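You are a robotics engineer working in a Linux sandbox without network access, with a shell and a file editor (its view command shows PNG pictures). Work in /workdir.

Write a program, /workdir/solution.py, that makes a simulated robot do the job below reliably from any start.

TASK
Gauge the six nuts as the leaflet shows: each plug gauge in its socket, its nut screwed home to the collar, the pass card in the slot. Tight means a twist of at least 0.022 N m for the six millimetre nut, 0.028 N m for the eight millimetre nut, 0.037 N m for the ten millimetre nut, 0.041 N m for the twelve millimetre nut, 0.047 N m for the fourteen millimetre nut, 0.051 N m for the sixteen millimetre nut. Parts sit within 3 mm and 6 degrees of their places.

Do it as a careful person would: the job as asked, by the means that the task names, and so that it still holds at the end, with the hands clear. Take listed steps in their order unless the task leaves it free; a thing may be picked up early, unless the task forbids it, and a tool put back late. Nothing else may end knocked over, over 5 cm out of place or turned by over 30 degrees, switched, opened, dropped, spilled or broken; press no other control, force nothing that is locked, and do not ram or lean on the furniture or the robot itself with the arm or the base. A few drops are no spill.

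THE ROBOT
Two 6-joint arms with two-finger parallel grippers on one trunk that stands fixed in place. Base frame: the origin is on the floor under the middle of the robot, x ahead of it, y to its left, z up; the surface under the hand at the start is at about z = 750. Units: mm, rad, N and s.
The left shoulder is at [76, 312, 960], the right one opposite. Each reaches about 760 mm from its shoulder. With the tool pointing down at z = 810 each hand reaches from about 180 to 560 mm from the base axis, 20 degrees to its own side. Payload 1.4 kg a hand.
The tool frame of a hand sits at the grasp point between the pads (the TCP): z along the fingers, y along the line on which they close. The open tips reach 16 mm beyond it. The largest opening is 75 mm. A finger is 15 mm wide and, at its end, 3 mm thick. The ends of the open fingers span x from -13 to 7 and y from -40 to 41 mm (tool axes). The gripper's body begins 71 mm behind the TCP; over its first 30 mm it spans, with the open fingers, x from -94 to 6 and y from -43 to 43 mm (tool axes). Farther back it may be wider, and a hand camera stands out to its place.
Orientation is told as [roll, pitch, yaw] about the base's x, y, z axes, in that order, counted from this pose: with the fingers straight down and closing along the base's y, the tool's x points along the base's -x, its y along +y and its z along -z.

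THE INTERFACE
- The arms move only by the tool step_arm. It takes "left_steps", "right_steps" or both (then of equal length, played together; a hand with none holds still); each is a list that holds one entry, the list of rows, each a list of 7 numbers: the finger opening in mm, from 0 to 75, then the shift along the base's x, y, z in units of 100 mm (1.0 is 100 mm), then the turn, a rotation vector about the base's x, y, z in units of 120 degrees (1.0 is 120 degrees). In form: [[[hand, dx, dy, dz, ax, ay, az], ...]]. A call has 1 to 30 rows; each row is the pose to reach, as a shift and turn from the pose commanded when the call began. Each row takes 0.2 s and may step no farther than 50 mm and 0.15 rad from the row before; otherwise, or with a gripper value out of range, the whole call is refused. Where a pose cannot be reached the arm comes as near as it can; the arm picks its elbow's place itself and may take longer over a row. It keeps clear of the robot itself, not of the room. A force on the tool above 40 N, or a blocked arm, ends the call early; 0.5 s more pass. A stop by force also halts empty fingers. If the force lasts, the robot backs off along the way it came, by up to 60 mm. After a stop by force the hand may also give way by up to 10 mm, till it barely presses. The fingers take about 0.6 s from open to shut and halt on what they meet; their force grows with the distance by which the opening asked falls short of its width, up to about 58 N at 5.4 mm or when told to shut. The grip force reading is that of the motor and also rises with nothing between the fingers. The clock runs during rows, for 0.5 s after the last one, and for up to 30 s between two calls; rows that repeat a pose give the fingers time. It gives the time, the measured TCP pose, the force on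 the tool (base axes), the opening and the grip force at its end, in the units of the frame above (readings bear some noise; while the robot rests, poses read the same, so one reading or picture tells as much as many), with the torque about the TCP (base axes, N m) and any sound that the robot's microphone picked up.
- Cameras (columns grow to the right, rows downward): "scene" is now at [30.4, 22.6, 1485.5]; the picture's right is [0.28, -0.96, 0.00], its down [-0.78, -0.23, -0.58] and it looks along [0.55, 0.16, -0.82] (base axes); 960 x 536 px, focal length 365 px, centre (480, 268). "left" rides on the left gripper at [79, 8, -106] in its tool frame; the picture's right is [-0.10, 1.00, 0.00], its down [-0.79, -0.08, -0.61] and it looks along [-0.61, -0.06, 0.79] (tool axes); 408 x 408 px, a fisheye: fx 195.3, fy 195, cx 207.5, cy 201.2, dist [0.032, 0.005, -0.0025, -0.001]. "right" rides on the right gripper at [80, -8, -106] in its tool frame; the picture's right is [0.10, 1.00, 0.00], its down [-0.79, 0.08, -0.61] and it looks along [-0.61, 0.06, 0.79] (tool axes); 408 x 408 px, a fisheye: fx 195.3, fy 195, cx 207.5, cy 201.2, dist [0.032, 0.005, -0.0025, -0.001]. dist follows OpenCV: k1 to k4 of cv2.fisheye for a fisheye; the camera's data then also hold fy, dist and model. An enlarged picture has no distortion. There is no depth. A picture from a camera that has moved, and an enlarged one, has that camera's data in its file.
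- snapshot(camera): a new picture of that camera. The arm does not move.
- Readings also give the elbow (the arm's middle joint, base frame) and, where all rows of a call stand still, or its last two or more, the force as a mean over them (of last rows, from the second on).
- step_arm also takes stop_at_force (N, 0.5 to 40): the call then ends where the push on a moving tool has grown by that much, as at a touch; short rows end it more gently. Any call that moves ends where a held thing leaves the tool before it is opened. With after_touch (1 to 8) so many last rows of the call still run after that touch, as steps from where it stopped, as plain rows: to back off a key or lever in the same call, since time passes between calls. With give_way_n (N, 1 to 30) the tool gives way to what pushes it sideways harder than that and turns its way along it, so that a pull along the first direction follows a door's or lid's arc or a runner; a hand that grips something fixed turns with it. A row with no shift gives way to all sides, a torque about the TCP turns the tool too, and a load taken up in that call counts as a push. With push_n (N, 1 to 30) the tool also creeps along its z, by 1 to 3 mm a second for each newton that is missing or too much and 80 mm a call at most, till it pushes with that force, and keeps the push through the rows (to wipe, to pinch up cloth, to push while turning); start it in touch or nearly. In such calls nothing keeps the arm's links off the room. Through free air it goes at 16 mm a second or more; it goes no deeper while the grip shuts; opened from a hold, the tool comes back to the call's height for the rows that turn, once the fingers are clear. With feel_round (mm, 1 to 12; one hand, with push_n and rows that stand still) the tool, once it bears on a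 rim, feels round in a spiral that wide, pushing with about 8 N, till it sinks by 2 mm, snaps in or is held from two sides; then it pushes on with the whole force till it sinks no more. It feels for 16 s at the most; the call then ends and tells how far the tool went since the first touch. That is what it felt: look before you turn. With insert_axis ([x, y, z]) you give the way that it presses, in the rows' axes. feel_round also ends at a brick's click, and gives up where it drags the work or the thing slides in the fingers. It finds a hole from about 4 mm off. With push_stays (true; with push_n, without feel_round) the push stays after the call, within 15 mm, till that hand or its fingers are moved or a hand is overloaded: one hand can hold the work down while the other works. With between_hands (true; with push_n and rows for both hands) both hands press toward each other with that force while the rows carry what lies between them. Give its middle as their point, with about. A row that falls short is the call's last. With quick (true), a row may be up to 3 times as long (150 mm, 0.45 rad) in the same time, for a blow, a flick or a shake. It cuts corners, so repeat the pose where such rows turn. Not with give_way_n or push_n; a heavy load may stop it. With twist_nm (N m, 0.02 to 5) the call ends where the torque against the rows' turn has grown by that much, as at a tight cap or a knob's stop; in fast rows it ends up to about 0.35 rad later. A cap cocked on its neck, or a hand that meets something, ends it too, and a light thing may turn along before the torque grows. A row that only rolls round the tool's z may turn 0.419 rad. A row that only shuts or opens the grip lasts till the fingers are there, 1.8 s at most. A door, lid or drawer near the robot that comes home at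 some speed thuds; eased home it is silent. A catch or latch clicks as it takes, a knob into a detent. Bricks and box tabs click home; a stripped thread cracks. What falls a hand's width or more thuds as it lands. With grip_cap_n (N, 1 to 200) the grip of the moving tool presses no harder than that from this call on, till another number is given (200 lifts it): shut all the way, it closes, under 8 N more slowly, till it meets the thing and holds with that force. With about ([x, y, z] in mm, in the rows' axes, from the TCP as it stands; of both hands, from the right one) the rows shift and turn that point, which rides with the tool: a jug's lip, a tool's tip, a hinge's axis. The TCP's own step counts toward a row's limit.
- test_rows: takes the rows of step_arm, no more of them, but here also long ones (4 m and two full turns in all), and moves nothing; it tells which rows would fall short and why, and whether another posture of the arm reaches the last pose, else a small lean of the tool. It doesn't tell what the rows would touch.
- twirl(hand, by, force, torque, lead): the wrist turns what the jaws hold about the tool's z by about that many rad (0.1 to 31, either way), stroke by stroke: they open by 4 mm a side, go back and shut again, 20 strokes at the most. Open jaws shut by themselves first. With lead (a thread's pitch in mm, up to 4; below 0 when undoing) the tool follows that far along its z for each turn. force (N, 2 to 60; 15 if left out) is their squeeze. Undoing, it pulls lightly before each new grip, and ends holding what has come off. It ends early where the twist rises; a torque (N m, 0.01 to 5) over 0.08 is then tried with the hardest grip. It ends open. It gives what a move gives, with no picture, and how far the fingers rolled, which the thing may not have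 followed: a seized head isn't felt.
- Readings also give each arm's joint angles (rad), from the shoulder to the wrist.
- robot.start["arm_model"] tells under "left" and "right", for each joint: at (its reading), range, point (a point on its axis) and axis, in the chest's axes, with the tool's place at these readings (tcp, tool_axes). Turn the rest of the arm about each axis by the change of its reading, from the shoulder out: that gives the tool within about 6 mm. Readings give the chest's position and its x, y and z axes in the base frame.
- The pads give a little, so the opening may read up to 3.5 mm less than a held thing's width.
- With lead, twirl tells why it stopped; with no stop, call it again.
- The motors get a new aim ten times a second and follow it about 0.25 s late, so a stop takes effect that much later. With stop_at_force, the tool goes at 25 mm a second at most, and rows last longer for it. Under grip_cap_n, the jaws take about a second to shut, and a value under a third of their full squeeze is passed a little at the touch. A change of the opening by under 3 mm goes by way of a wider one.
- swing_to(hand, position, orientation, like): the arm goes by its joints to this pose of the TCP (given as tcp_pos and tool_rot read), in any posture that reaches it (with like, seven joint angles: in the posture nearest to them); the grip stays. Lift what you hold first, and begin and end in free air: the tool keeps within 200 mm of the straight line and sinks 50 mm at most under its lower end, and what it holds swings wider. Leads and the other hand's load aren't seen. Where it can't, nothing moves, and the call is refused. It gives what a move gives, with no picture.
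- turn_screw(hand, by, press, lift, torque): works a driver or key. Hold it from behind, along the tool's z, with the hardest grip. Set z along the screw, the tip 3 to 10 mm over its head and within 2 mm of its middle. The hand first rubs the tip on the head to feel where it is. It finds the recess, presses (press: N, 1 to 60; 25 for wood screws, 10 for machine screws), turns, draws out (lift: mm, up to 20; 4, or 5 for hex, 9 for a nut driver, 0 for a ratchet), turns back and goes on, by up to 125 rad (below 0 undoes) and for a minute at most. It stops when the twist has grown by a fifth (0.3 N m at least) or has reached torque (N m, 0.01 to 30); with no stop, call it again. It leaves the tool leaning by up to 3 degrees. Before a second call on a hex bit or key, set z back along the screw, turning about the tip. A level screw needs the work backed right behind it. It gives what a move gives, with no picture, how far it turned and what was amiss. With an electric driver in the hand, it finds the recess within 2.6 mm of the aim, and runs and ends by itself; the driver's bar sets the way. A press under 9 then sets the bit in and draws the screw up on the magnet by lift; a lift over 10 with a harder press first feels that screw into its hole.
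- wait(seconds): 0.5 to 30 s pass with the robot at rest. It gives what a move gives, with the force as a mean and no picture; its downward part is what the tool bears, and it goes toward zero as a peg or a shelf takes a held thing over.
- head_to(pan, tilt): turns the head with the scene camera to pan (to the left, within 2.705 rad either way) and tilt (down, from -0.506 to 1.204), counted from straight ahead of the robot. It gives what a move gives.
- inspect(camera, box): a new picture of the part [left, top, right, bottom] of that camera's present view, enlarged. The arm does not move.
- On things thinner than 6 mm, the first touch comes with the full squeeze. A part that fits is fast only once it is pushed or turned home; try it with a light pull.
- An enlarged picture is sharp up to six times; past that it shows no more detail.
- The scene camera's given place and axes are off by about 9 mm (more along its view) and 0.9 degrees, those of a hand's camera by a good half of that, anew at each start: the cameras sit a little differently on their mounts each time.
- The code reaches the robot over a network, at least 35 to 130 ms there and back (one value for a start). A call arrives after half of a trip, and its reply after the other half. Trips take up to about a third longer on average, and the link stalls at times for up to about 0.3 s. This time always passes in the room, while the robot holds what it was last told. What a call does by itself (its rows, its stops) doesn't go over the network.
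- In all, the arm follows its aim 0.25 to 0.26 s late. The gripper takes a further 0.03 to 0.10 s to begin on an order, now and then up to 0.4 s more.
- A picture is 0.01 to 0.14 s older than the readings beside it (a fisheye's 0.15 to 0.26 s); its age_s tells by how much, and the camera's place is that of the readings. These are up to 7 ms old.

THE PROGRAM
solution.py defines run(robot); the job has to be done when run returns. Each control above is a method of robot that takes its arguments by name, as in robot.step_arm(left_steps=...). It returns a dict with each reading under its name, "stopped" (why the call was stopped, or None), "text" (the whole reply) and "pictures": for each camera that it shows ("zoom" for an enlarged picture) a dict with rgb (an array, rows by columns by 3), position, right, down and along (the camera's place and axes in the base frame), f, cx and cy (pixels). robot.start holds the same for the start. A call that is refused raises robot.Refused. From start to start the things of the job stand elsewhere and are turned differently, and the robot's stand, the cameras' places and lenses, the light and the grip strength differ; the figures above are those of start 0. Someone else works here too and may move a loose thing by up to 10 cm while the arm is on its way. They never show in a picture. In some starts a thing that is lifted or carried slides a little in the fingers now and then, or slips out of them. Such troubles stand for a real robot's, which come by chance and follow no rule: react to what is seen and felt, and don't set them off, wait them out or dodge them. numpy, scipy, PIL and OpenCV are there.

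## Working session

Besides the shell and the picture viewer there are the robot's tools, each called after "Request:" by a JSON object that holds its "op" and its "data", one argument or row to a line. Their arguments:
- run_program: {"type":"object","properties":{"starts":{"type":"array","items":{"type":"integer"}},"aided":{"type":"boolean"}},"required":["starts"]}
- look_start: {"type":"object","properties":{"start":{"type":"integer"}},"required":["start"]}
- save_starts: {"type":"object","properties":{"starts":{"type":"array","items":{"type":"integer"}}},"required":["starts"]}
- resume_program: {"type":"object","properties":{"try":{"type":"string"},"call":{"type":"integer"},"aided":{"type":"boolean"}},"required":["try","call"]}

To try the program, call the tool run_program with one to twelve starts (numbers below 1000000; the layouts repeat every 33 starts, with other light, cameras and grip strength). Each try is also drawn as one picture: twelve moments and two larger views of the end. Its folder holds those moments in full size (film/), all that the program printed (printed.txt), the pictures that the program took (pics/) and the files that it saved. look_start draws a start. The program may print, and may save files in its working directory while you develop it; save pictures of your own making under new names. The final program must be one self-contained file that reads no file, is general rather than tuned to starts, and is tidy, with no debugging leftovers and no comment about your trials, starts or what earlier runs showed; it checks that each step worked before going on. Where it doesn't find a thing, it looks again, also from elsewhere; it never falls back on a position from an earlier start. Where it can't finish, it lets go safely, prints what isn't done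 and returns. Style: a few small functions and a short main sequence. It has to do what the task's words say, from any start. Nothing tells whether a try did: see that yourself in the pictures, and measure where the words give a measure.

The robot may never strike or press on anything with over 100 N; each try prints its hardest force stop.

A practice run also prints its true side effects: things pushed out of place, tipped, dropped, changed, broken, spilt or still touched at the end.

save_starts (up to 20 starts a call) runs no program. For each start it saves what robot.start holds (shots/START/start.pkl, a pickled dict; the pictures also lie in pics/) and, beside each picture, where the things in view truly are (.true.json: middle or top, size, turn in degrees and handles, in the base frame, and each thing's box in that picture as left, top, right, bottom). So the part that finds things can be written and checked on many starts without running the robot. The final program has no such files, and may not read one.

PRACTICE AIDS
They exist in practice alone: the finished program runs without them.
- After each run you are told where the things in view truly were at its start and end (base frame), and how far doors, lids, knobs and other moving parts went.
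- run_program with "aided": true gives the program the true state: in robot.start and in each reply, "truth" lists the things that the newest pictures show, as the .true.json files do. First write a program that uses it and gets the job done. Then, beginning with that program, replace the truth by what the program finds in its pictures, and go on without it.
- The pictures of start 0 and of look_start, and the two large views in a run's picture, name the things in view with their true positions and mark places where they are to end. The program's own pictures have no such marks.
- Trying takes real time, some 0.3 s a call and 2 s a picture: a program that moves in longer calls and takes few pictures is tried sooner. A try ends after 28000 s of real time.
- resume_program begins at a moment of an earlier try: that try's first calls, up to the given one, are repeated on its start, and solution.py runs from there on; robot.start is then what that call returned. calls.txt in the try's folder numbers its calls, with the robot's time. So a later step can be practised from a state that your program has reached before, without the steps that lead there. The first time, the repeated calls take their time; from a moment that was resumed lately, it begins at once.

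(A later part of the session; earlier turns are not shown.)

```bash
cd /workdir/dev; cat p7_work.py p8_nuts.py p9_main.py
```

```text
# ---------------------------------------------------------------- seeing from the hand

IN_HAND = (.5, .7, 1, .004, .012, .002)
SLID = (2, .7, 8, .004, .02, .002)
IN_SOCKET = (.3, .3, .5, .012, .012, .08)
ON_STUD = (.15, .15, 1, 0, 0, .1)
ALONG_STUD = (.2, .2, 1.2, 0, 0, .3)
TURNED = (1.5, 1.5, 0, 0, 0, .3)
EDGE_ON = (0, 3, 3, .015, .01, .015)


def refit(views, part, others, spread, wider=None):
    """Fit the part to the views; also seek it within the wider spread. Returns how well it fits."""
    before = part.pose
    align(views, {part: spread}, others, reaches=(5, 3, 2))
    quality, found = agreement(views, part, others)[0], part.pose
    if wider and quality < .93:
        part.pose = before
        part.pose = search(views[-1], [part], others, before @ up(part.pivot), wider) @ before
        align(views, {part: np.minimum(wider, np.multiply(spread, 3))}, others, reaches=(5, 3, 2))
        rival = agreement(views, part, others)[0]
        if rival > quality + .045 + .008 * apart(before @ up(part.pivot), part.pose @ up(part.pivot), 0):
            return rival
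    part.pose = found
    return quality


def refit_from(starts, views, part, others, spread, wider=None):
    """Fit the part from each of these poses, and keep the best. Returns how well it fits."""
    fits = []
    for start in starts:
        part.pose = start
        fits.append((refit(views, part, others, spread, wider), part.pose))
    quality, part.pose = max(fits, key=lambda fit: fit[0])
    return quality


def refit_on_stud(views, bench, nut, others, wider=None):
    """Fit a nut's gauge, anywhere in the play of its socket; then the nut, near the height it is believed at,
    else anywhere on the stud. Returns how well the nut fits."""
    gauge = bench.gauges[nut.size]
    believed, heading = height_on(gauge, nut), heading_of(nut.pose)
    starts = [gauge.pose @ spin(out_of_square(bench, gauge) + angle * DEG) for angle in (0, -5, 5)]
    refit_from(starts, views, gauge, others, IN_SOCKET)
    for heights in ([believed], np.linspace(COLLAR_TOP, gauge.length, 6)):
        starts = [gauge.pose @ up(height) @ spin(heading - heading_of(gauge.pose)) for height in heights]
        quality = refit_from(starts, views, nut, others, ON_STUD, wider)
        if quality > .5 and COLLAR_TOP - 1.5 < height_on(gauge, nut) < gauge.length + 1.5:
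            return quality
    return 0


def out_of_square(bench, gauge):
    """The turn that would set the gauge square in its socket."""
    return wrap(heading_of(bench.fixture.pose) - heading_of(gauge.pose), 60 * DEG)


def height_on(gauge, nut):
    return apply(inv(gauge.pose), nut.pose[:3, 3])[2]


def locate(views, bench, base, others, tool):
    """Where the views of the base put the tool, which is believed to be near this pose, and how well they fit."""
    anchors, trials = [thing for thing in bench.group(base) if thing.pose is not None], []
    for doubt in (0, 1, 1, 1.7, 1.7):
        views[0].pose = tool @ views[0].on_hand
        if doubt:
            move = search(views[0], anchors, others, tool, doubt * np.repeat((6, .025), 3), (5 + doubt, 4, 3, 2))
            views[0].pose = inv(move) @ views[0].pose
        align(views[:1], dict.fromkeys(anchors), others, (6, 6, 6, .04, .04, .04), (10, 6, 4))
        views[1].pose = views[0].pose @ inv(views[0].on_hand) @ views[1].on_hand
        align(views, dict.fromkeys(anchors), others, (3, 3, 3, .02, .02, .02), (5, 3, 2))
        trials.append((agreement(views, base, others)[0], views[0].pose @ inv(views[0].on_hand)))
        quality, seen = max(trials, key=lambda trial: trial[0])
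        if quality > .9 or quality > .75 and sum(apart(seen, other) < 1.5 for _, other in trials) > 1:
            break
    return seen, quality


def sight(arm, bench, base, point):
    """Correct the arm by two pictures of the base around the point, check its load, and return the pictures."""
    arm.rest()
    views, others = [arm.view(point - (0, 0, 45), 105), arm.view(point, 60)], bench.things + arm.fingers
    if base and agreement(views, base, others)[1] > 25:
        seen, quality = locate(views, bench, base, others, arm.tool)
        if quality < .6 or not arm.learn(seen, np.inf if base is bench.fixture else 6):
            raise Trouble(f"the {base.name} is not where it was")
    for view in views:
        view.pose = arm.tool @ view.on_hand
    if arm.held:
        if refit(views, arm.held, others, IN_HAND, SLID) < .5:
            raise Trouble(f"the {arm.held.name} is not in the hand")
        arm.in_hand = inv(arm.tool) @ arm.held.pose
    return views


# ---------------------------------------------------------------- moving things

def resting(arm):
    return hand_pose((190, 480 * arm.side, 1000), 0, 0)


def gateway(arm):
    return hand_pose((300, 300 * arm.side, 1000), 0, .3)


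def travel(arm, goal, opening=None):
    """Pass over everything to a place above the goal."""
    arm.go(gateway(arm) if arm.parked else aloft(arm, arm.tool), aloft(arm, goal), opening=opening)
    arm.parked = False
    arm.check_load()


def park(*arms):
    for arm in arms:
        if not arm.parked:
            arm.go(aloft(arm, arm.tool), gateway(arm), resting(arm))
            arm.parked = True


def rise(arm, height):
    """Go straight up, in steps that are steered."""
    start = arm.tool
    for step in np.minimum(np.arange(9, height + 45, 9), height):
        arm.go(up(step) @ start)
        arm.steer(up(step) @ start, .6)
        if arm.tool[2, 3] - start[2, 3] > height - 2:
            break


def lower(arm, goal, clear, press=12):
    """Go straight down to the goal, steering while more than `clear` above it, or till the arm's spring
    is pressed in by `press` mm. Returns how far above the goal the tool has stopped."""
    aim = height = arm.tool[2, 3] - goal[2, 3]
    while height > .5 and height - aim < press:
        if height > clear:
            arm.steer(up(height) @ goal)
        step = 2 if abs(height - clear) < 6 else 4
        arm.follow([up(aim - step * share) @ goal for share in (.5, 1)])
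        aim, height = aim - step, arm.tool[2, 3] - goal[2, 3]
    return height


def choose_grip(arms, bench, part, heights, targets, sweep=(0,), mate=None):
    """The best grip with which the arm keeps clear of the robot itself. The other arm is put away."""
    if part.pose is None:
        raise Trouble(f"the {part.name} was not found")
    for _, arm, grip, source, target in grip_options(arms, bench, part, heights, targets, sweep, mate):
        park(*(other for other in arms if other is not arm))
        tools = [pose((-8, 0, -4)) @ place @ grip for place in [source] + [target @ spin(angle) for angle in sweep]]
        if arm.can_follow([gateway(arm), *(at for tool in tools for at in (aloft(arm, tool), tool))]):
            part.pose = source
            return arm, grip, target
    raise Trouble(f"there is no room to move the {part.name}")


def look_at(arm, bench, part, any_way_round=False):
    """See just where the part stands."""
    views = sight(arm, bench, bench.base_of(part), apply(part.pose, (0, 0, .6 * part.length)))
    others = bench.things + arm.fingers
    if part in bench.fitted:
        quality = refit_on_stud(views, bench, part, others)
    elif part in bench.in_holder:
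        quality = refit(views, part, others, IN_HOLE)
    else:
        quality = refit(views, part, others, ON_TABLE, TURNED if any_way_round else None)
    if quality < .5:
        raise Trouble(f"the {part.name} is not where it was")


def hover(arm, bench, part, grip, opening):
    """Look at the part from above its grip. Returns whether it is turned as it was believed to be."""
    believed = heading_of(part.pose)
    travel(arm, part.pose @ grip, opening)
    look_at(arm, bench, part, any_way_round=True)
    return abs(wrap(heading_of(part.pose) - believed)) < 10 * DEG


def descend(arm, bench, part, grip):
    """Bring the open fingers round the part, looking at it again on the way."""
    arm.settle(up(40) @ part.pose @ grip, 2)
    look_at(arm, bench, part)
    arm.go(up(12) @ part.pose @ grip)
    arm.steer(up(12) @ part.pose @ grip)
    arm.settle(part.pose @ grip, 1.2)


def close_on(arm, part, force):
    arm.grip(0, force)
    if abs(arm.gap - part.width) > 1.5:
        raise Trouble(f"the {part.name} was not gripped squarely")


def pick(arm, bench, part, grip):
    descend(arm, bench, part, grip)
    close_on(arm, part, 60 if part in bench.in_holder else 25)
    bench.take(part)
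    part.origin = part.pose
    arm.hold(part)
    rise(arm, 35)
    arm.check_load()


def release(arm):
    """Let the spring of the arm relax, then open the hand."""
    part, arm.held = arm.held, None
    part.pivot = 0
    arm.follow([arm.tool] * 2)
    arm.grip(open_width(part))


def hand_over(giver, taker, bench):
    """Pass the card on in the air between the arms."""
    card, meeting = giver.held, pose((350, 0, CRUISE), (0, 0, -giver.side * np.pi / 2))
    travel(giver, meeting @ inv(giver.in_hand))
    giver.settle(meeting @ inv(giver.in_hand), 2)
    sight(giver, bench, None, apply(card.pose, (0, 0, 35)))
    card.pose, taker.parked = card.pose @ spin(np.pi), False
    taker.go(gateway(taker), card.pose @ TAKING @ up(-80), opening=22)
    for back in (45, 25):
        taker.settle(card.pose @ TAKING @ up(-back), 2)
        views = sight(taker, bench, None, apply(card.pose, (0, 0, 35)))
        if refit(views, card, giver.fingers + taker.fingers, EDGE_ON, EDGE_ON) < .5:
            raise Trouble("the card is not seen by the other hand")
    taker.settle(card.pose @ TAKING, 1.2)
    close_on(taker, card, 60)
    release(giver)
    taker.hold(card)
    giver.go(giver.tool @ up(-70), gateway(giver), resting(giver))
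    giver.parked = True


def insert(arm, bench, place):
    """Lower the held gauge or card into its socket or slot; where it meets the rim, try a little to one side."""
    part, depth = arm.held, FIXTURE_TOP - SOCKET_FLOOR
    point = apply(place, (0, 0, depth + 35))
    travel(arm, place @ inv(arm.in_hand))
    sight(arm, bench, bench.fixture, apply(part.pose, (0, 0, 15)))
    for aside in ((0, 0, 0), (2, 0, 0), (-2, 0, 0), (0, 1.5, 0), (0, -1.5, 0), (4, 0, 0), (-4, 0, 0)):
        arm.settle(up(depth + 14) @ place @ inv(arm.in_hand), 2)
        sight(arm, bench, bench.fixture, point)
        goal = place @ pose(aside) @ inv(arm.in_hand)
        arm.settle(up(depth + 8) @ goal, 1.2)
        if lower(arm, goal, depth + 1) < depth / 2:
            break
        rise(arm, depth + 14 + (place - part.pose)[2, 3])
    else:
        raise Trouble(f"the {part.name} does not go in")
    release(arm)
    part.pose = place = pose(place[:3, 3], (0, 0, heading_of(place)))
    rise(arm, 30)
    views = sight(arm, bench, bench.fixture, point)
    quality = refit(views, part, bench.things + arm.fingers, IN_SOCKET)
    if quality < .5 or norm(as_vector(inv(place) @ part.pose) * (1, 1, 1, 30, 30, 10)) > 3:
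        part.pose = None
        raise Trouble(f"the {part.name} is not seated")
    bench.fitted.append(part)


def put_back(arm, bench):
    """Stand the held part where it was taken from."""
    part = arm.held
    travel(arm, part.origin @ inv(arm.in_hand))
    arm.settle(up(35) @ part.origin @ inv(arm.in_hand), 2)
    try:
        sight(arm, bench, bench.holder if part in bench.holes else bench.tray, part.pose[:3, 3])
    finally:
        lower(arm, part.origin @ inv(arm.in_hand), HOLDER_TOP - HOLE_FLOOR + 1, 8)
        release(arm)


def withdraw(arm):
    """Get clear after a mishap, keeping a part that is still in the hand."""
    if arm.held and not arm.loaded():
        arm.held.pose, arm.held.pivot, arm.held = None, 0, None
    if not arm.parked:
        arm.follow([arm.tool] * 2)
        if not arm.held:
            arm.grip(min(arm.gap + 10, 75))
        with suppress(Trouble):
            rise(arm, np.clip(CRUISE - arm.tool[2, 3], 0, 40))
        park(arm)


# ---------------------------------------------------------------- screwing the nuts on

SWEEP = 30 * DEG
FINGER_TIGHT = 12  # N of grip; the jaws ride up the flats at more than twice the twist that is asked for


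def on_stud(gauge, height, heading):
    return pose(apply(gauge.pose, (0, 0, height)), (0, 0, heading))


def look_at_stud(arm, bench, gauge):
    return sight(arm, bench, bench.fixture, apply(gauge.pose, (0, 0, gauge.length)))


def is_caught(arm, bench, gauge):
    """Pull lightly: a nut that is in the thread takes the gauge along."""
    standing, start = gauge.pose, arm.tool
    rise(arm, 6)
    views = look_at_stud(arm, bench, gauge)
    fits = []
    for lift in (0, arm.tool[2, 3] - start[2, 3]):
        gauge.pose = up(lift) @ standing
        fits.append(refit(views, gauge, bench.things + arm.fingers, (.5, .5, 1, .015, .015, .06)))
    gauge.pose = standing
    if fits[1] > fits[0]:
        lower(arm, start, np.inf, 8)
    return fits[1] > fits[0]


def start_thread(arm, bench, gauge, heading):
    """Set the held nut on the stud, and turn it under a light push till the thread has caught."""
    nut = arm.held

    def hand(height, turn):
        return on_stud(gauge, gauge.length + height, heading + turn) @ inv(arm.in_hand)

    travel(arm, hand(0, SWEEP))
    sight(arm, bench, bench.fixture, nut.pose[:3, 3])
    for _ in range(5):
        arm.settle(hand(12, SWEEP), 2)
        refit(look_at_stud(arm, bench, gauge), gauge, bench.things + arm.fingers, IN_SOCKET)
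        arm.settle(hand(5, SWEEP), 1)
        lower(arm, hand(-3, SWEEP), 3.5, 11)
        pressed = (arm.goal - hand(0, SWEEP))[2, 3]
        arm.follow([hand(pressed, turn) for turn in np.linspace(SWEEP, -SWEEP, 9)])
        if is_caught(arm, bench, gauge):
            release(arm)
            bench.fitted.append(nut)
            thread_left(arm, bench, gauge, nut)
            return rise(arm, 25)
        arm.go(hand(12, -SWEEP))
    raise Trouble(f"the {nut.name} does not catch the thread")


def thread_left(arm, bench, gauge, nut):
    """How far the nut is from the collar."""
    if refit_on_stud(look_at_stud(arm, bench, gauge), bench, nut, bench.things + arm.fingers, ALONG_STUD) < .5:
        raise Trouble(f"the {nut.name} is not on its gauge")
    return height_on(gauge, nut) - COLLAR_TOP


def stroke(arm, nut, arc, careful):
    """Swing the open hand back and turn the nut on by a sixth. Returns whether it forced the jaws apart."""
    arm.follow(between(arm.goal, arc[0]) + arc, open_width(nut, True))
    arm.steer(arc[-1], .5)
    if not careful:
        arm.follow(arc[-1:] * 2 + arc[::-1], 0, grip_cap_n=FINGER_TIGHT)
        return False
    arm.grip(0, FINGER_TIGHT)
    narrowest = arm.gap
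    for first in range(len(arc) - 2, 0, -2):
        arm.follow([arc[first], arc[first - 1]])
        if arm.gap - narrowest > .05 * nut.width:
            return True
        narrowest = min(narrowest, arm.gap)
    return False


def flats_from(heading, nut, lowest):
    """The turn from that heading, not below the lowest, at which the jaws are square to the nut's flats."""
    return (heading_of(nut.pose) - heading - lowest) % (2 * SWEEP) + lowest


def screw_home(arm, bench, nut, grip, heading):
    """Run the nut down to the collar, slowly at the last, till it has twice refused to turn there."""
    gauge, advance, refusals = bench.gauges[nut.size], PITCH[nut.size] / 6, 0
    end_of_stroke = spin(heading - SWEEP - heading_of(nut.pose)) @ grip
    hover(arm, bench, nut, end_of_stroke, open_width(nut, True))
    descend(arm, bench, nut, end_of_stroke)
    left = thread_left(arm, bench, gauge, nut)
    for _ in range(14):
        quick = 0 if refusals else int(np.clip((left - .5) / advance, 0, 12))
        for start in [min(flats_from(heading, nut, -.3), SWEEP)] + [SWEEP] * ((quick or 6) - 1):
            turns = np.linspace(-SWEEP, start, 9)
            arc = [on_stud(gauge, COLLAR_TOP + max(left, 0), heading + turn) @ grip for turn in turns]
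            tight = stroke(arm, nut, arc, not quick)
            if tight:
                break
            left -= advance
        arm.grip(open_width(nut, True))
        nut.pose = on_stud(gauge, COLLAR_TOP + max(left, 0), heading_of(arm.tool @ inv(grip)))
        left = thread_left(arm, bench, gauge, nut)
        refusals = refusals + 1 if tight and left < .8 else 0
        if refusals == 2:
            return
    raise Trouble(f"the {nut.name} did not come tight at the collar")


def centre_gauge(arm, bench, nut, grip, heading):
    """Tightening has turned the gauge through the play of its socket: ease it back, together with its nut."""
    gauge = bench.gauges[nut.size]
    for allowed in (2.5, 2.5, 3.5, 5):
        off = out_of_square(bench, gauge)
        if abs(off) < allowed * DEG:
            return
        square = heading + flats_from(heading, nut, -SWEEP - off / 2)
        arm.settle(on_stud(gauge, COLLAR_TOP, square) @ grip, 1.2)
        arm.grip(0, FINGER_TIGHT / 2)
        arm.go(on_stud(gauge, COLLAR_TOP, square + off) @ grip)
        arm.grip(open_width(nut, True))
        nut.pose = nut.pose @ spin(off / 2)
        thread_left(arm, bench, gauge, nut)
    raise Trouble(f"the {gauge.name} does not stand square in its socket")


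# ---------------------------------------------------------------- the job

GAUGE_ORDER, NUT_ORDER = (16, 14, 12, 10, 8, 6), (12, 14, 16, 6, 8, 10)
GAUGE_GRIPS, CARD_GRIPS = (46, 52), (50, 53)  # the heights at which they may be held


def set_up(arms, bench):
    """Clear the head's view, and find the things."""
    for arm in arms:
        arm.go(resting(arm), opening=50)
        arm.calibrate()
    for head in HEAD_POSES:
        bench.look(*head)
        try:
            return bench.survey()
        except Trouble as trouble:
            print("Mishap:", trouble)
    raise Trouble("the things were not found on the bench")


def take_bearings(arms, bench, fixture):
    """Let each arm find itself over the fixture."""
    middle = apply(fixture.pose, (0, 0, FIXTURE_TOP))
    for arm in arms:
        toward = middle - (60, 300 * arm.side, middle[2])
        travel(arm, hand_pose(middle - 90 * unit(toward), np.arctan2(toward[1], toward[0]), .35))
        sight(arm, bench, fixture, middle + (0, 0, 30))
        park(arm)


def fetch(arms, bench, part, heights, targets, **room):
    """Have the part in a hand. Returns the arm and the best of the targets."""
    for arm in arms:
        if arm.held is part:
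            things = bench.obstacles(part, room.get("mate"))
            return arm, ease(arm, part, inv(arm.in_hand), targets, things, room.get("sweep", (0,)))[1]
    for _ in range(3):
        arm, grip, target = choose_grip(arms, bench, part, heights, targets, **room)
        if hover(arm, bench, part, grip, open_width(part)):
            break
    else:
        raise Trouble(f"the flats of the {part.name} are not seen clearly")
    pick(arm, bench, part, grip)
    return arm, target


def seat_gauge(arms, bench, gauge):
    if gauge not in bench.fitted:
        arm, target = fetch(arms, bench, gauge, GAUGE_GRIPS, ways_round(bench.socket(gauge), 6))
        insert(arm, bench, target)


def slot_places(arm, bench):
    """The card in its slot, either way round. At the end of the arm's reach it leans a little towards the robot."""
    slot = bench.socket(bench.card)
    elbow = arm.joints_for(slot @ spin(np.pi) @ TAKING)[2]
    lean = np.interp(elbow, (.9, 1.1), (3 * DEG, 0))
    return ways_round(pose(slot[:3, 3], (0, -lean, 0)) @ spin(heading_of(slot)), 2)


def seat_card(arms, bench, card):
    """Where neither arm reaches both the holder and the slot with ease, the left passes the card to the right."""
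    left, right = arms
    targets = slot_places(right, bench)
    if card in bench.in_holder:
        direct = max([option[0] for option in grip_options(arms, bench, card, CARD_GRIPS, targets)], default=-3)
        if direct < min(2, ease(left, card, GIVING, [card.pose], bench.obstacles(card))[0]):
            park(right)
            hover(left, bench, card, GIVING, open_width(card))
            pick(left, bench, card, GIVING)
    if left.held and ease(left, card, inv(left.in_hand), targets, bench.obstacles(card))[0] < -3:
        hand_over(left, right, bench)
    if card not in bench.fitted:
        arm, target = fetch(arms, bench, card, CARD_GRIPS, targets)
        insert(arm, bench, target)


def screw_on(arms, bench, nut):
    gauge = bench.gauges[nut.size]
    height, targets = max(.6 * nut.length, 15), ways_round(gauge.pose @ up(COLLAR_TOP), 24)
    room = dict(sweep=(-SWEEP, 0, SWEEP), mate=gauge)
    if nut not in bench.fitted:
        arm, target = fetch(arms, bench, nut, (height, height + 3, height + 6), targets, **room)
        start_thread(arm, bench, gauge, heading_of(target))
    arm, grip, target = choose_grip(arms, bench, nut, (height,), targets, **room)
    screw_home(arm, bench, nut, grip, heading_of(target))
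    centre_gauge(arm, bench, nut, grip, heading_of(target))
    rise(arm, 25)


def persist(arms, bench, step, part):
    """Do the step; after a mishap get clear, look at the bench again and take the step up anew."""
    for attempt in range(5):
        try:
            if attempt:
                for arm in reversed(arms):
                    withdraw(arm)
                bench.look(*HEAD_POSES[attempt // 2])
                bench.review()
            return step(arms, bench, part)
        except (Trouble, bench.robot.Refused) as trouble:
            print("Mishap:", trouble)
    raise Trouble(f"gave up at the {part.name}")


def stand_down(arms, bench):
    """End with empty hands, clear of everything."""
    for arm in reversed(arms):
        for move in (withdraw, lambda arm: arm.held and put_back(arm, bench), withdraw):
            try:
                move(arm)
            except (Trouble, bench.robot.Refused) as trouble:
                print("Mishap:", trouble)


def run(robot):
    bench, arms = Bench(robot), [Arm(robot, "left"), Arm(robot, "right")]
    steps = [(seat_gauge, bench.gauges[size]) for size in GAUGE_ORDER]
    steps += [(screw_on, bench.nuts[size]) for size in NUT_ORDER] + [(seat_card, bench.card)]
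    try:
        set_up(arms, bench)
        persist(arms, bench, take_bearings, bench.fixture)
        while steps:
            persist(arms, bench, *steps[0])
            steps.pop(0)
    except (Trouble, robot.Refused) as trouble:
        print("Stopped:", trouble)
    stand_down(arms, bench)
    print("Not done: " + ", ".join(part.name for _, part in steps) if steps else "All six nuts are gauged.")
```

```bash
cd /workdir/dev; cat hooks.py h_drop.py pack.py dev.py ed.py tools.py; cat /tmp/w/pl1.py /tmp/w/pl2.py /tmp/w/seek3.py /tmp/w/seek5.py
```

```text
"""Development logging: wraps functions of core."""
from dev import *
import traceback, functools
DBG=open('dbg.txt','w'); RB=[None]; PICS=[True]
def say(*a):
    print(RB[0].n,*a,file=DBG,flush=True)
def f1(v): return '['+' '.join('%.1f'%x for x in v)+']'
def miss(a,goal):
    v=as_vector(a.tool@inv(goal)); return f1(np.r_[(a.tool-goal)[:3,3],v[3:]/DEG])
def tname(part):
    n=part.name
    if 'gauge' in n: return NAMES[int(n[1:].split()[0])]+' plug'
    if 'nut' in n: return WORDS[int(n[1:].split()[0])]+' milli'
    return 'pass card' if 'card' in n else n
def tru(part):
    for t in getattr(RB[0],'truth',[]):
        if t['name'].startswith(tname(part)) or (' ' not in part.name or 'card' in part.name) and tname(part) in t['name']: return f"true {t['centre']} yaw {t['yaw']} tilt {t.get('tilt')}"
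    return ''
def hook(owner,name):
    def deco(f):
        orig=getattr(owner,name)
        @functools.wraps(orig)
        def g(*a,**k): return f(orig,*a,**k)
        setattr(owner,name,g)
    return deco
@hook(core,'sight')
def _(o,arm,bench,base,point,*a,**k):
    before=arm.tool; ih=arm.in_hand
    try: V=o(arm,bench,base,point,*a,**k)
    except Trouble as e: say('  sight FAILED',e); raise
    others=bench.things+arm.fingers
    say('  sight',arm.name[0],base and base.name,f1(vec(inv(before)@arm.tool)),base and 'q%.2f n%d'%agreement(V,base,others))
    if PICS[0]:
        for i,v in enumerate(V): show(RB[0],v,[t for t in bench.things if t.pose is not None]+arm.fingers,others,'ab'[i])
    return V
@hook(core,'refit')
def _(o,views,part,*a,**k):
    before=part.pose; q=o(views,part,*a,**k)
    say('    refit',part.name,'q%.2f'%q,f1(vec(up(-part.pivot)@inv(before)@part.pose@up(part.pivot))),'at',f1(apply(part.pose,(0,0,part.length/2))),tru(part)); return q
@hook(core.Arm,'settle')
def _(o,arm,goal,within,*a,**k):
    n=RB[0].n; r=o(arm,goal,within,*a,**k); say('  settle',RB[0].n-n,miss(arm,goal),'trim',f1(arm.trim*1e3)); return r
@hook(core.Arm,'grip')
def _(o,arm,*a,**k):
    b=arm.tool; o(arm,*a,**k); say('  grip',a,'gap',arm.gap,miss(arm,b))
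@hook(core.Arm,'take')
def _(o,arm,reply):
    arm.reply=reply; o(arm,reply)
    L=[l for l in reply['text'].split('\n') if not l.startswith(('t:','left_','right_','chest','head','left joints','right joints'))] if reply is not RB[0].start else []
    if L or reply.get('stopped'): say('  TEXT',reply.get('stopped'),L)
@hook(core,'rise')
def _(o,arm,h,*a,**k):
    g=up(h)@arm.tool; o(arm,h,*a,**k); say('  rise',round(h),miss(arm,g),'gap',arm.gap)
@hook(core,'lower')
def _(o,arm,goal,*a,**k):
    n=RB[0].n; r=o(arm,goal,*a,**k); say('  lower',RB[0].n-n,miss(arm,goal),'lag',f1((arm.aim-arm.read)[:3,3])); return r
@hook(core,'choose_grip')
def _(o,arms,bench,part,*a,**k):
    n=RB[0].n; r=o(arms,bench,part,*a,**k); g=r[1]
    say('PLAN',part.name,r[0].name,'lean %.0f'%(np.arctan2(g[0,2],-g[2,2])/DEG),'h %.0f'%apply(g,GRIP)[2],'calls',RB[0].n-n,'t',r[0].reply['t']); return r
@hook(core,'persist')
def _(o,arms,bench,step,part):
    w=bench.wide; checkpoint(RB[0],part.name.replace(' ','')[:5],(bench,arms)); return o(arms,bench,step,part)
def session(main):
    def run(robot):
        rb=RB[0]=Log(robot); t0=time.time()
        try: main(rb)
        except Exception as e: say(traceback.format_exc()); print('EXC',rb.n,repr(e))
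        finally: rb.save(); print('calls',rb.n,'real',round(time.time()-t0))
    return run
class Replay:
    """Feeds the logged replies of a run again."""
    Refused=Exception
    def __init__(s,run,start,first=0): s.log=loadlog(run,start); s.start=s.log[0][2]; s.n=0; s.first=first
    def __getattr__(s,n):
        def f(**k):
            s.n+=1; name,_,r=s.log[s.n-s.first]
            assert name==n,(s.n,name,n)
            if r.get('truth'): s.truth=r['truth']
            return r
        if n=='truth': return []
        return f
@hook(core,'stroke')
def _(o,arm,nut,arc,careful):
    gaps=[]; f=arm.follow
    def g(*a,**k): f(*a,**k); gaps.append((arm.gap,miss(arm,a[0][-1]),arm.reply[arm.name+'_torque'][2]))
    arm.follow=g
    try: r=o(arm,nut,arc,careful)
    finally: del arm.follow
    say('  stroke',int(careful),'start',gaps[0][1],'end',gaps[-1][1],[x[0] for x in gaps[1:]],[x[2] for x in gaps[1:]],r); return r
for name in ('thread_left','is_caught'):
    @hook(core,name)
    def _(o,*a,name=name,**k):
        r=o(*a,**k); say(' ',name.upper(),round(float(r),2)); return r
def slot(tag):
    k=0
    while True:
        try: os.mkdir(f'/tmp/slot_{tag}_{k}'); return k
        except FileExistsError: k+=1
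@hook(core,'withdraw')
def _(o,arm):
    if arm.name=='right':
        say('WITHDRAW',[(t['name'][:9],t['centre'],t['yaw'],t.get('tilt')) for t in getattr(RB[0],'truth',[])])
    o(arm)
def _print(*a): print(RB[0].n,*a); say(*a)
core.print=_print
@hook(core.Bench,'review')
def _(o,b):
    o(b)
    for t in b.things: say('   review',t.name,None if t.pose is None else f1(apply(t.pose,(0,0,t.length/2))),tru(t))

globals().update({k:v for k,v in vars(core).items() if callable(v) and k!='print'})
"""Practice harness: lets parts fall, to collect pictures of them."""
import hooks
from hooks import *
def let_fall(arms,bench,part,R):
    if part in bench.holes: arm,_=fetch(arms,bench,part,GAUGE_GRIPS,[part.pose]+ways_round(bench.socket(part),6))
    else:
        h=max(.6*part.length,15); arm,_=fetch(arms,bench,part,(h,h+3,h+6),ways_round(part.pose,6))
    top=up(-R.uniform(0,40))@aloft(arm,arm.tool)
    top=pose(top[:3,3]+np.r_[R.normal(size=2)*5,0],np.r_[R.normal(size=2)*R.choice([.05,.15,.25]),0])@pose(-top[:3,3])@top
    arm.go(top); arm.grip(open_width(part)); arm.rest()
    part.pose,part.pivot,arm.held=None,0,None
    park(arm); return arm
def record(rb,arms,bench,tag,parts):
    bench.look(*HEAD_POSES[0]); out=dict(wide=bench.wide,truth=rb.truth,parts=[p.name for p in parts],hand={})
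    views=[bench.find(base) for base in (bench.holder,bench.tray)]
    align(views,dict.fromkeys((bench.holder,bench.tray),ON_TABLE),bench.things)
    out['views']=views
    for part in parts:
        t=[t for t in out['truth'] if t['name'].startswith(tname(part))]
        say('FELL',part.name,t); print(part.name,[(x['centre'],x['yaw'],x.get('tilt'),x['foot_top_z']) for x in t])
        if not t: continue
        c=np.array(t[0]['centre']); arm=arms[int(c[1]<0)]; V=[]
        out['hand'][part.name+' head']=bench.close_up(c+prism(rectangle(240,240,-20),40))
        toward=c-(60,300*arm.side,c[2]); b=np.arctan2(toward[1],toward[0])
        for turn,lean,high in ((0,0.1,130),(1.0,-.3,120)):
            try:
                goal=hand_pose((c[0],c[1],TABLE+high),b+turn*-arm.side,lean)
                if reach_margin(arm,goal)<.05: continue
                travel(arm,goal,40); arm.go(goal)
                V.append(sight(arm,bench,bench.holder if part in bench.holes else bench.tray,c))
            except Trouble as e: say('record',e)
        out['hand'][part.name]=V; park(arm)
    checkpoint(rb,tag,(bench,arms,out))
def main(rb):
    R=np.random.default_rng(int(abs(rb.start['left_tcp_pos'][0]*100+rb.start['right_tcp_pos'][1]*1000)))
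    bench,arms=Bench(rb),[Arm(rb,'left'),Arm(rb,'right')]
    set_up(arms,bench); take_bearings(arms,bench,bench.fixture)
    checkpoint(rb,'survey',(bench,arms))
    G,N=R.permutation(SIZES),R.permutation(SIZES); parts=[]
    for k in range(2):
        for part in (bench.gauges[G[k]],bench.nuts[N[k]]):
            try: let_fall(arms,bench,part,R); parts.append(part)
            except Trouble as e:
                say('let_fall',e)
                for arm in arms: withdraw(arm)
        record(rb,arms,bench,f'drop{k}',parts[-2:])
"""Packs core and the logging hooks into one self-contained development solution."""
import sys
out=['import sys, types','SOURCES = {}']
extra=sys.argv[1:]
for m in ('core','mont','tools','dev','hooks',*extra):
    s=open(f'/workdir/dev/{m}.py').read().replace("sys.path.insert(0,'/workdir/dev')","pass")
    out.append(f'SOURCES[{m!r}] = {s!r}')
out.append('''for name, source in SOURCES.items():
    module = sys.modules[name] = types.ModuleType(name)
    exec(compile(source, name, "exec"), module.__dict__)
import core, hooks
hooks.PICS[0] = False
run = hooks.session(%s)
'''%(f'sys.modules[{extra[-1]!r}].main' if extra else 'core.run'))
open('/workdir/solution.py','w').write('\n'.join(out))
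import sys,os,copy; sys.path.insert(0,'/workdir/dev')
from tools import *
class Log:
    def __init__(s,robot): s.robot=robot; s.log=[('start',{},robot.start)]; s.start=robot.start; s.Refused=robot.Refused; s.n=0; s.truth=[]
    def __getattr__(s,n):
        def f(**k):
            s.n+=1
            r=getattr(s.robot,n)(**k); s.log.append((n,k,{a:b for a,b in r.items() if a!='pictures' or n in('inspect','snapshot')})); s.last=r
            if r.get('truth'): s.truth=r['truth']
            return r
        return f
    def save(s): pickle.dump(s.log,open('log.pkl','wb'))
class P(pickle.Pickler):
    def persistent_id(s,o): return "robot" if type(o).__name__ in ("Log","Replay") else None
def checkpoint(rb,name,state):
    P(open(f'ck_{name}.pkl','wb')).dump((rb.n,state)); open('ck.txt','a').write(f'{name} {rb.n}; ')
def restore(rb,run,name,start=None):
    u=pickle.Unpickler(open(rundir(run,start)+f'/ck_{name}.pkl','rb')); u.persistent_load=lambda k:rb
    rb.n,state=u.load(); return state
def show(rb,view,bodies,others,tag=''):
    im=draw(view,bodies,others,1.5,True); cv2.putText(im,f'{rb.n} {tag}',(2,14),0,.5,(0,255,255),1); cv2.imwrite(f'v{rb.n:04d}{tag}.jpg',im)
def truth(rb,word):
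    for t in rb.truth:
        if word in t['name']: return t
def fix(rb,b,arm,anchors,point,wide=False,loose={},half=45):
    point=np.array(point,float); others=b.things+arm.fingers; before=arm.tool; was={k:k.pose for k in loose}
    V=[arm.view(point-(0,0,45),105)]
    if not wide: V.append(arm.view(point,half))
    if wide: V[0].pose=inv(search(V[0],anchors,others,V[0].pose,[8,8,8,.05,.05,.05]))@V[0].pose
    align(V,dict.fromkeys(anchors),others,(6,6,6,.04,.04,.04))
    arm.learn(V[0].pose@inv(V[0].on_hand))
    was={k:k.pose for k in loose}
    if loose: align(V[-1:],loose,others)
    print(rb.n,'fix',vec(inv(before)@arm.tool),[round(float(agreement(V,a,others)[0]),2) for a in [anchors[0],*loose]],*[vec(inv(was[k])@k.pose) for k in loose])
    if arm.held in loose: arm.in_hand=inv(arm.tool)@arm.held.pose
    for i,v in enumerate(V): show(rb,v,anchors+list(loose)+arm.fingers,others,'ab'[i])
    return V
def rep(rb,arm,tag,goal):
    L=[l for l in arm.reply['text'].split('\n') if not l.startswith(('t:','left_','right_','chest','head','left joints','right joints'))]
    print(rb.n,tag,'miss',vec(pose(-goal[:3,3])@arm.tool@inv(goal)@pose(goal[:3,3])),'F',arm.force,'Mz',arm.reply[arm.name+'_torque'][2],'gap',arm.gap,arm.reply['stopped'] or '',L or '')
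def sub(f,*pairs):
    f='/workdir/dev/'+f; s=open(f).read()
    for a,b in pairs:
        assert s.count(a)>=1,(f,a)
        s=s.replace(a,b)
    open(f,'w').write(s)
def cut(f,a,b,new):
    f='/workdir/dev/'+f; s=open(f).read(); i=s.index(a); j=s.index(b,i+1) if b else len(s)
    open(f,'w').write(s[:i]+new+s[j:])

def rep(f,a,b): sub(f,(a,b))
import pickle, glob, time, cv2, numpy as np
import core
from core import *
from mont import mont
np.set_printoptions(precision=2, suppress=True, linewidth=200)
def rundir(run,start=None):
    return glob.glob(f'/workdir/runs/{run:03d}_start{start if start is not None else "*"}')[0]
def loadlog(run,start=None): return pickle.load(open(rundir(run,start)+'/log.pkl','rb'))
def pictures(log):
    out=[];last=None
    for i,(n,k,r) in enumerate(log):
        if 't' in r: last=r
        if n=='inspect': out.append(dict(i=i,cam=k['camera'],pic=r['pictures']['zoom'],state=last,truth=r.get('truth')))
    return out
def draw(view,bodies,others=(),scale=2,flip=False):
    im=cv2.resize(view.image[...,::-1].clip(0,255).astype(np.uint8),None,fx=scale,fy=scale,interpolation=cv2.INTER_CUBIC)
    for b in bodies:
        if b.pose is None: continue
        local,found,n,w=match_edges(view,b,others,3)
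        px=view.pixels(apply(b.pose,local)); ok=(norm(px-found,axis=1)<1.2)&(w>0)
        for p,o in zip((px+.5)*scale-.5,ok):
            cv2.circle(im,(int(round(p[0]*16)),int(round(p[1]*16))),12,(0,255,0) if o else (255,0,255),-1,cv2.LINE_AA,4)
    return im[::-1,::-1].copy() if flip else im
def vec(T):
    v=as_vector(T); v[3:]/=DEG; return v
NAMES=dict(zip(SIZES,('white','yellow','red','green','blue','purple')))
WORDS=dict(zip(SIZES,('six','eight','ten','twelve','fourteen','sixteen')))
from dd import *
from seek3 import case
def layouts():
    """(bench, arms) after the survey for all the dev runs at hand"""
    seen={}
    for run,tag in ((32,'survey'),(27,'M16ga'),(25,'M16ga'),(20,'M16ga')):
        for d in sorted(glob.glob(f'/workdir/runs/{run:03d}_start*')):
            st=int(d.split('start')[1])
            if st%33 in seen or st==54 or not os.path.exists(d+f'/ck_{tag}.pkl'): continue
            b,A=restore(RB(),run,tag,st); fresh(b,A); seen[st%33]=(b,A)
    return dict(sorted(seen.items()))
def fresh(b,A):
    b.bases=(b.fixture,b.holder,b.tray); b.fallen={}; b.wide=None; b.robot=None
    for a in A: a.robot=None; a.lens.image=None
if __name__=='__main__':
    L=layouts(); print(list(L)); pickle.dump(L,open('layouts.pkl','wb'))
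from dd import *
L=pickle.load(open('layouts.pkl','rb'))
# which lying directions at the spot can be stood up directly, and standing-up leans
seenF=set()
for k,(b,A) in L.items():
    key=tuple((b.fixture.pose[:2,3]/50).round())
    if key in seenF: continue
    seenF.add(key); print('L',k,b.fixture.pose[:2,3].round())
    for part in (b.gauges[6],b.nuts[6],b.nuts[16]):
        things=b.obstacles(part); spots=free_spots(b,part); span=min(part.length,60); out=[]
        leans=[l for l in np.arange(-70,71,5) if abs(l)>35]
        G={l:grip_on(.85*span,l*DEG,np.sign(l)*(12.5-part.width/2)) for l in leans}
        stand={(i,l):max(room_at(a,part,t@G[l],things) for s in spots[:1] for t in ways_round(s,12)) for i,a in enumerate(A) for l in leans}
        for d in ways_round(spots[0]@up(part.width/2),12):
            best=max(min(stand[i,l],room_at(a,part,d@pose(turn=(0,np.pi/2,0))@up(-part.length/2)@spin(np.pi*(l<0))@G[l],things)) for i,a in enumerate(A) for l in leans)
            out.append('%3.0f'%best if best>-9 else '  .')
        print('  %-9s'%part.name,len(spots),*out,'| stand',[l for l in leans if stand[0,l]>2.5],[l for l in leans if stand[1,l]>2.5],flush=True)
from dd import *
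def case(i):
    s=pickle.load(open(f'/tmp/w/drops/{i:02d}.pkl','rb'))
    for v in s['views']+sum(s['hand'],[]): v.image=np.float32(v.image)
    s['part']=[t for t in s['b'].things if t.name==s['name']][0]; return s
def seek(v,b,part,near):
    bases=(b.fixture,b.holder,b.tray); T=[]
    for rank,place in enumerate(glimpses(v,part,b.things,near)):
        part.pose=place; let_down(v,part,bases); place=part.pose
        T.append((fit_fallen([v],part,[place@spin(a*DEG) for a in (0,20,40)],b.things,bases),rank,part.pose))
    return sorted(T,key=lambda t:-t[0])
def tilt(p): return np.arccos(np.clip(p.pose[2,2],-1,1))/DEG
if __name__=='__main__':
  R={}
  for i in range(int(sys.argv[1]),48,2):
    s=case(i); v=s['views'][0]; part=s['part']; b=s['b']; t0=time.time()
    T=seek(v,b,part,s['origin'][:3,3]); part.pose=T[0][2]; c=part.middle(); R[i]=T
    wrong=[x[0] for x in T if norm(apply(x[2],(0,0,part.length/2))-s['centre'])>18]
    print(i,s['st'],'%-9s'%s['name'],'q%.2f rank %d'%T[0][:2],'false %.2f'%max(wrong+[0]),'err',(c-s['centre']).round(1),'tilt %.0f'%tilt(part),s['tilt'],'%.1fs'%(time.time()-t0),flush=True)
  pickle.dump(R,open(f'seek{sys.argv[1]}.pkl','wb'))
from dd import *
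from seek3 import case,tilt
if __name__=='__main__':
  R={}
  for i in range(48)[int(sys.argv[1])*24:][:24]:
    s=case(i); v=s['views'][0]; part=s['part']; b=s['b']; t0=time.time(); bases=(b.fixture,b.holder,b.tray)
    q=seek(v,part,s['origin'][:3,3],b.things,bases); c=part.middle(); P=R[i]=part.pose
    L=[f"{i} {s['st']} {s['name']:9} q{q:.2f} err {(c-s['centre']).round(1)} tilt {tilt(part):.0f}/{s['tilt']} {time.time()-t0:.1f}s"]
    for V in s['hand']:
        ray=unit(c-v.pose[:3,3])
        q=fit_fallen(V+[v],part,[pose(ray*d)@P for d in (0,5,10,15,-5)],b.things,bases)
        L.append(f"q{q:.2f} {(part.middle()-s['centre']).round(1)} {tilt(part):.0f} d{np.arccos(min(P[:3,2]@part.pose[:3,2],1))/DEG:.0f}")
    print(*L,sep=' | ',flush=True)
  pickle.dump(R,open(f'seek{sys.argv[1]}.pkl','wb'))
```

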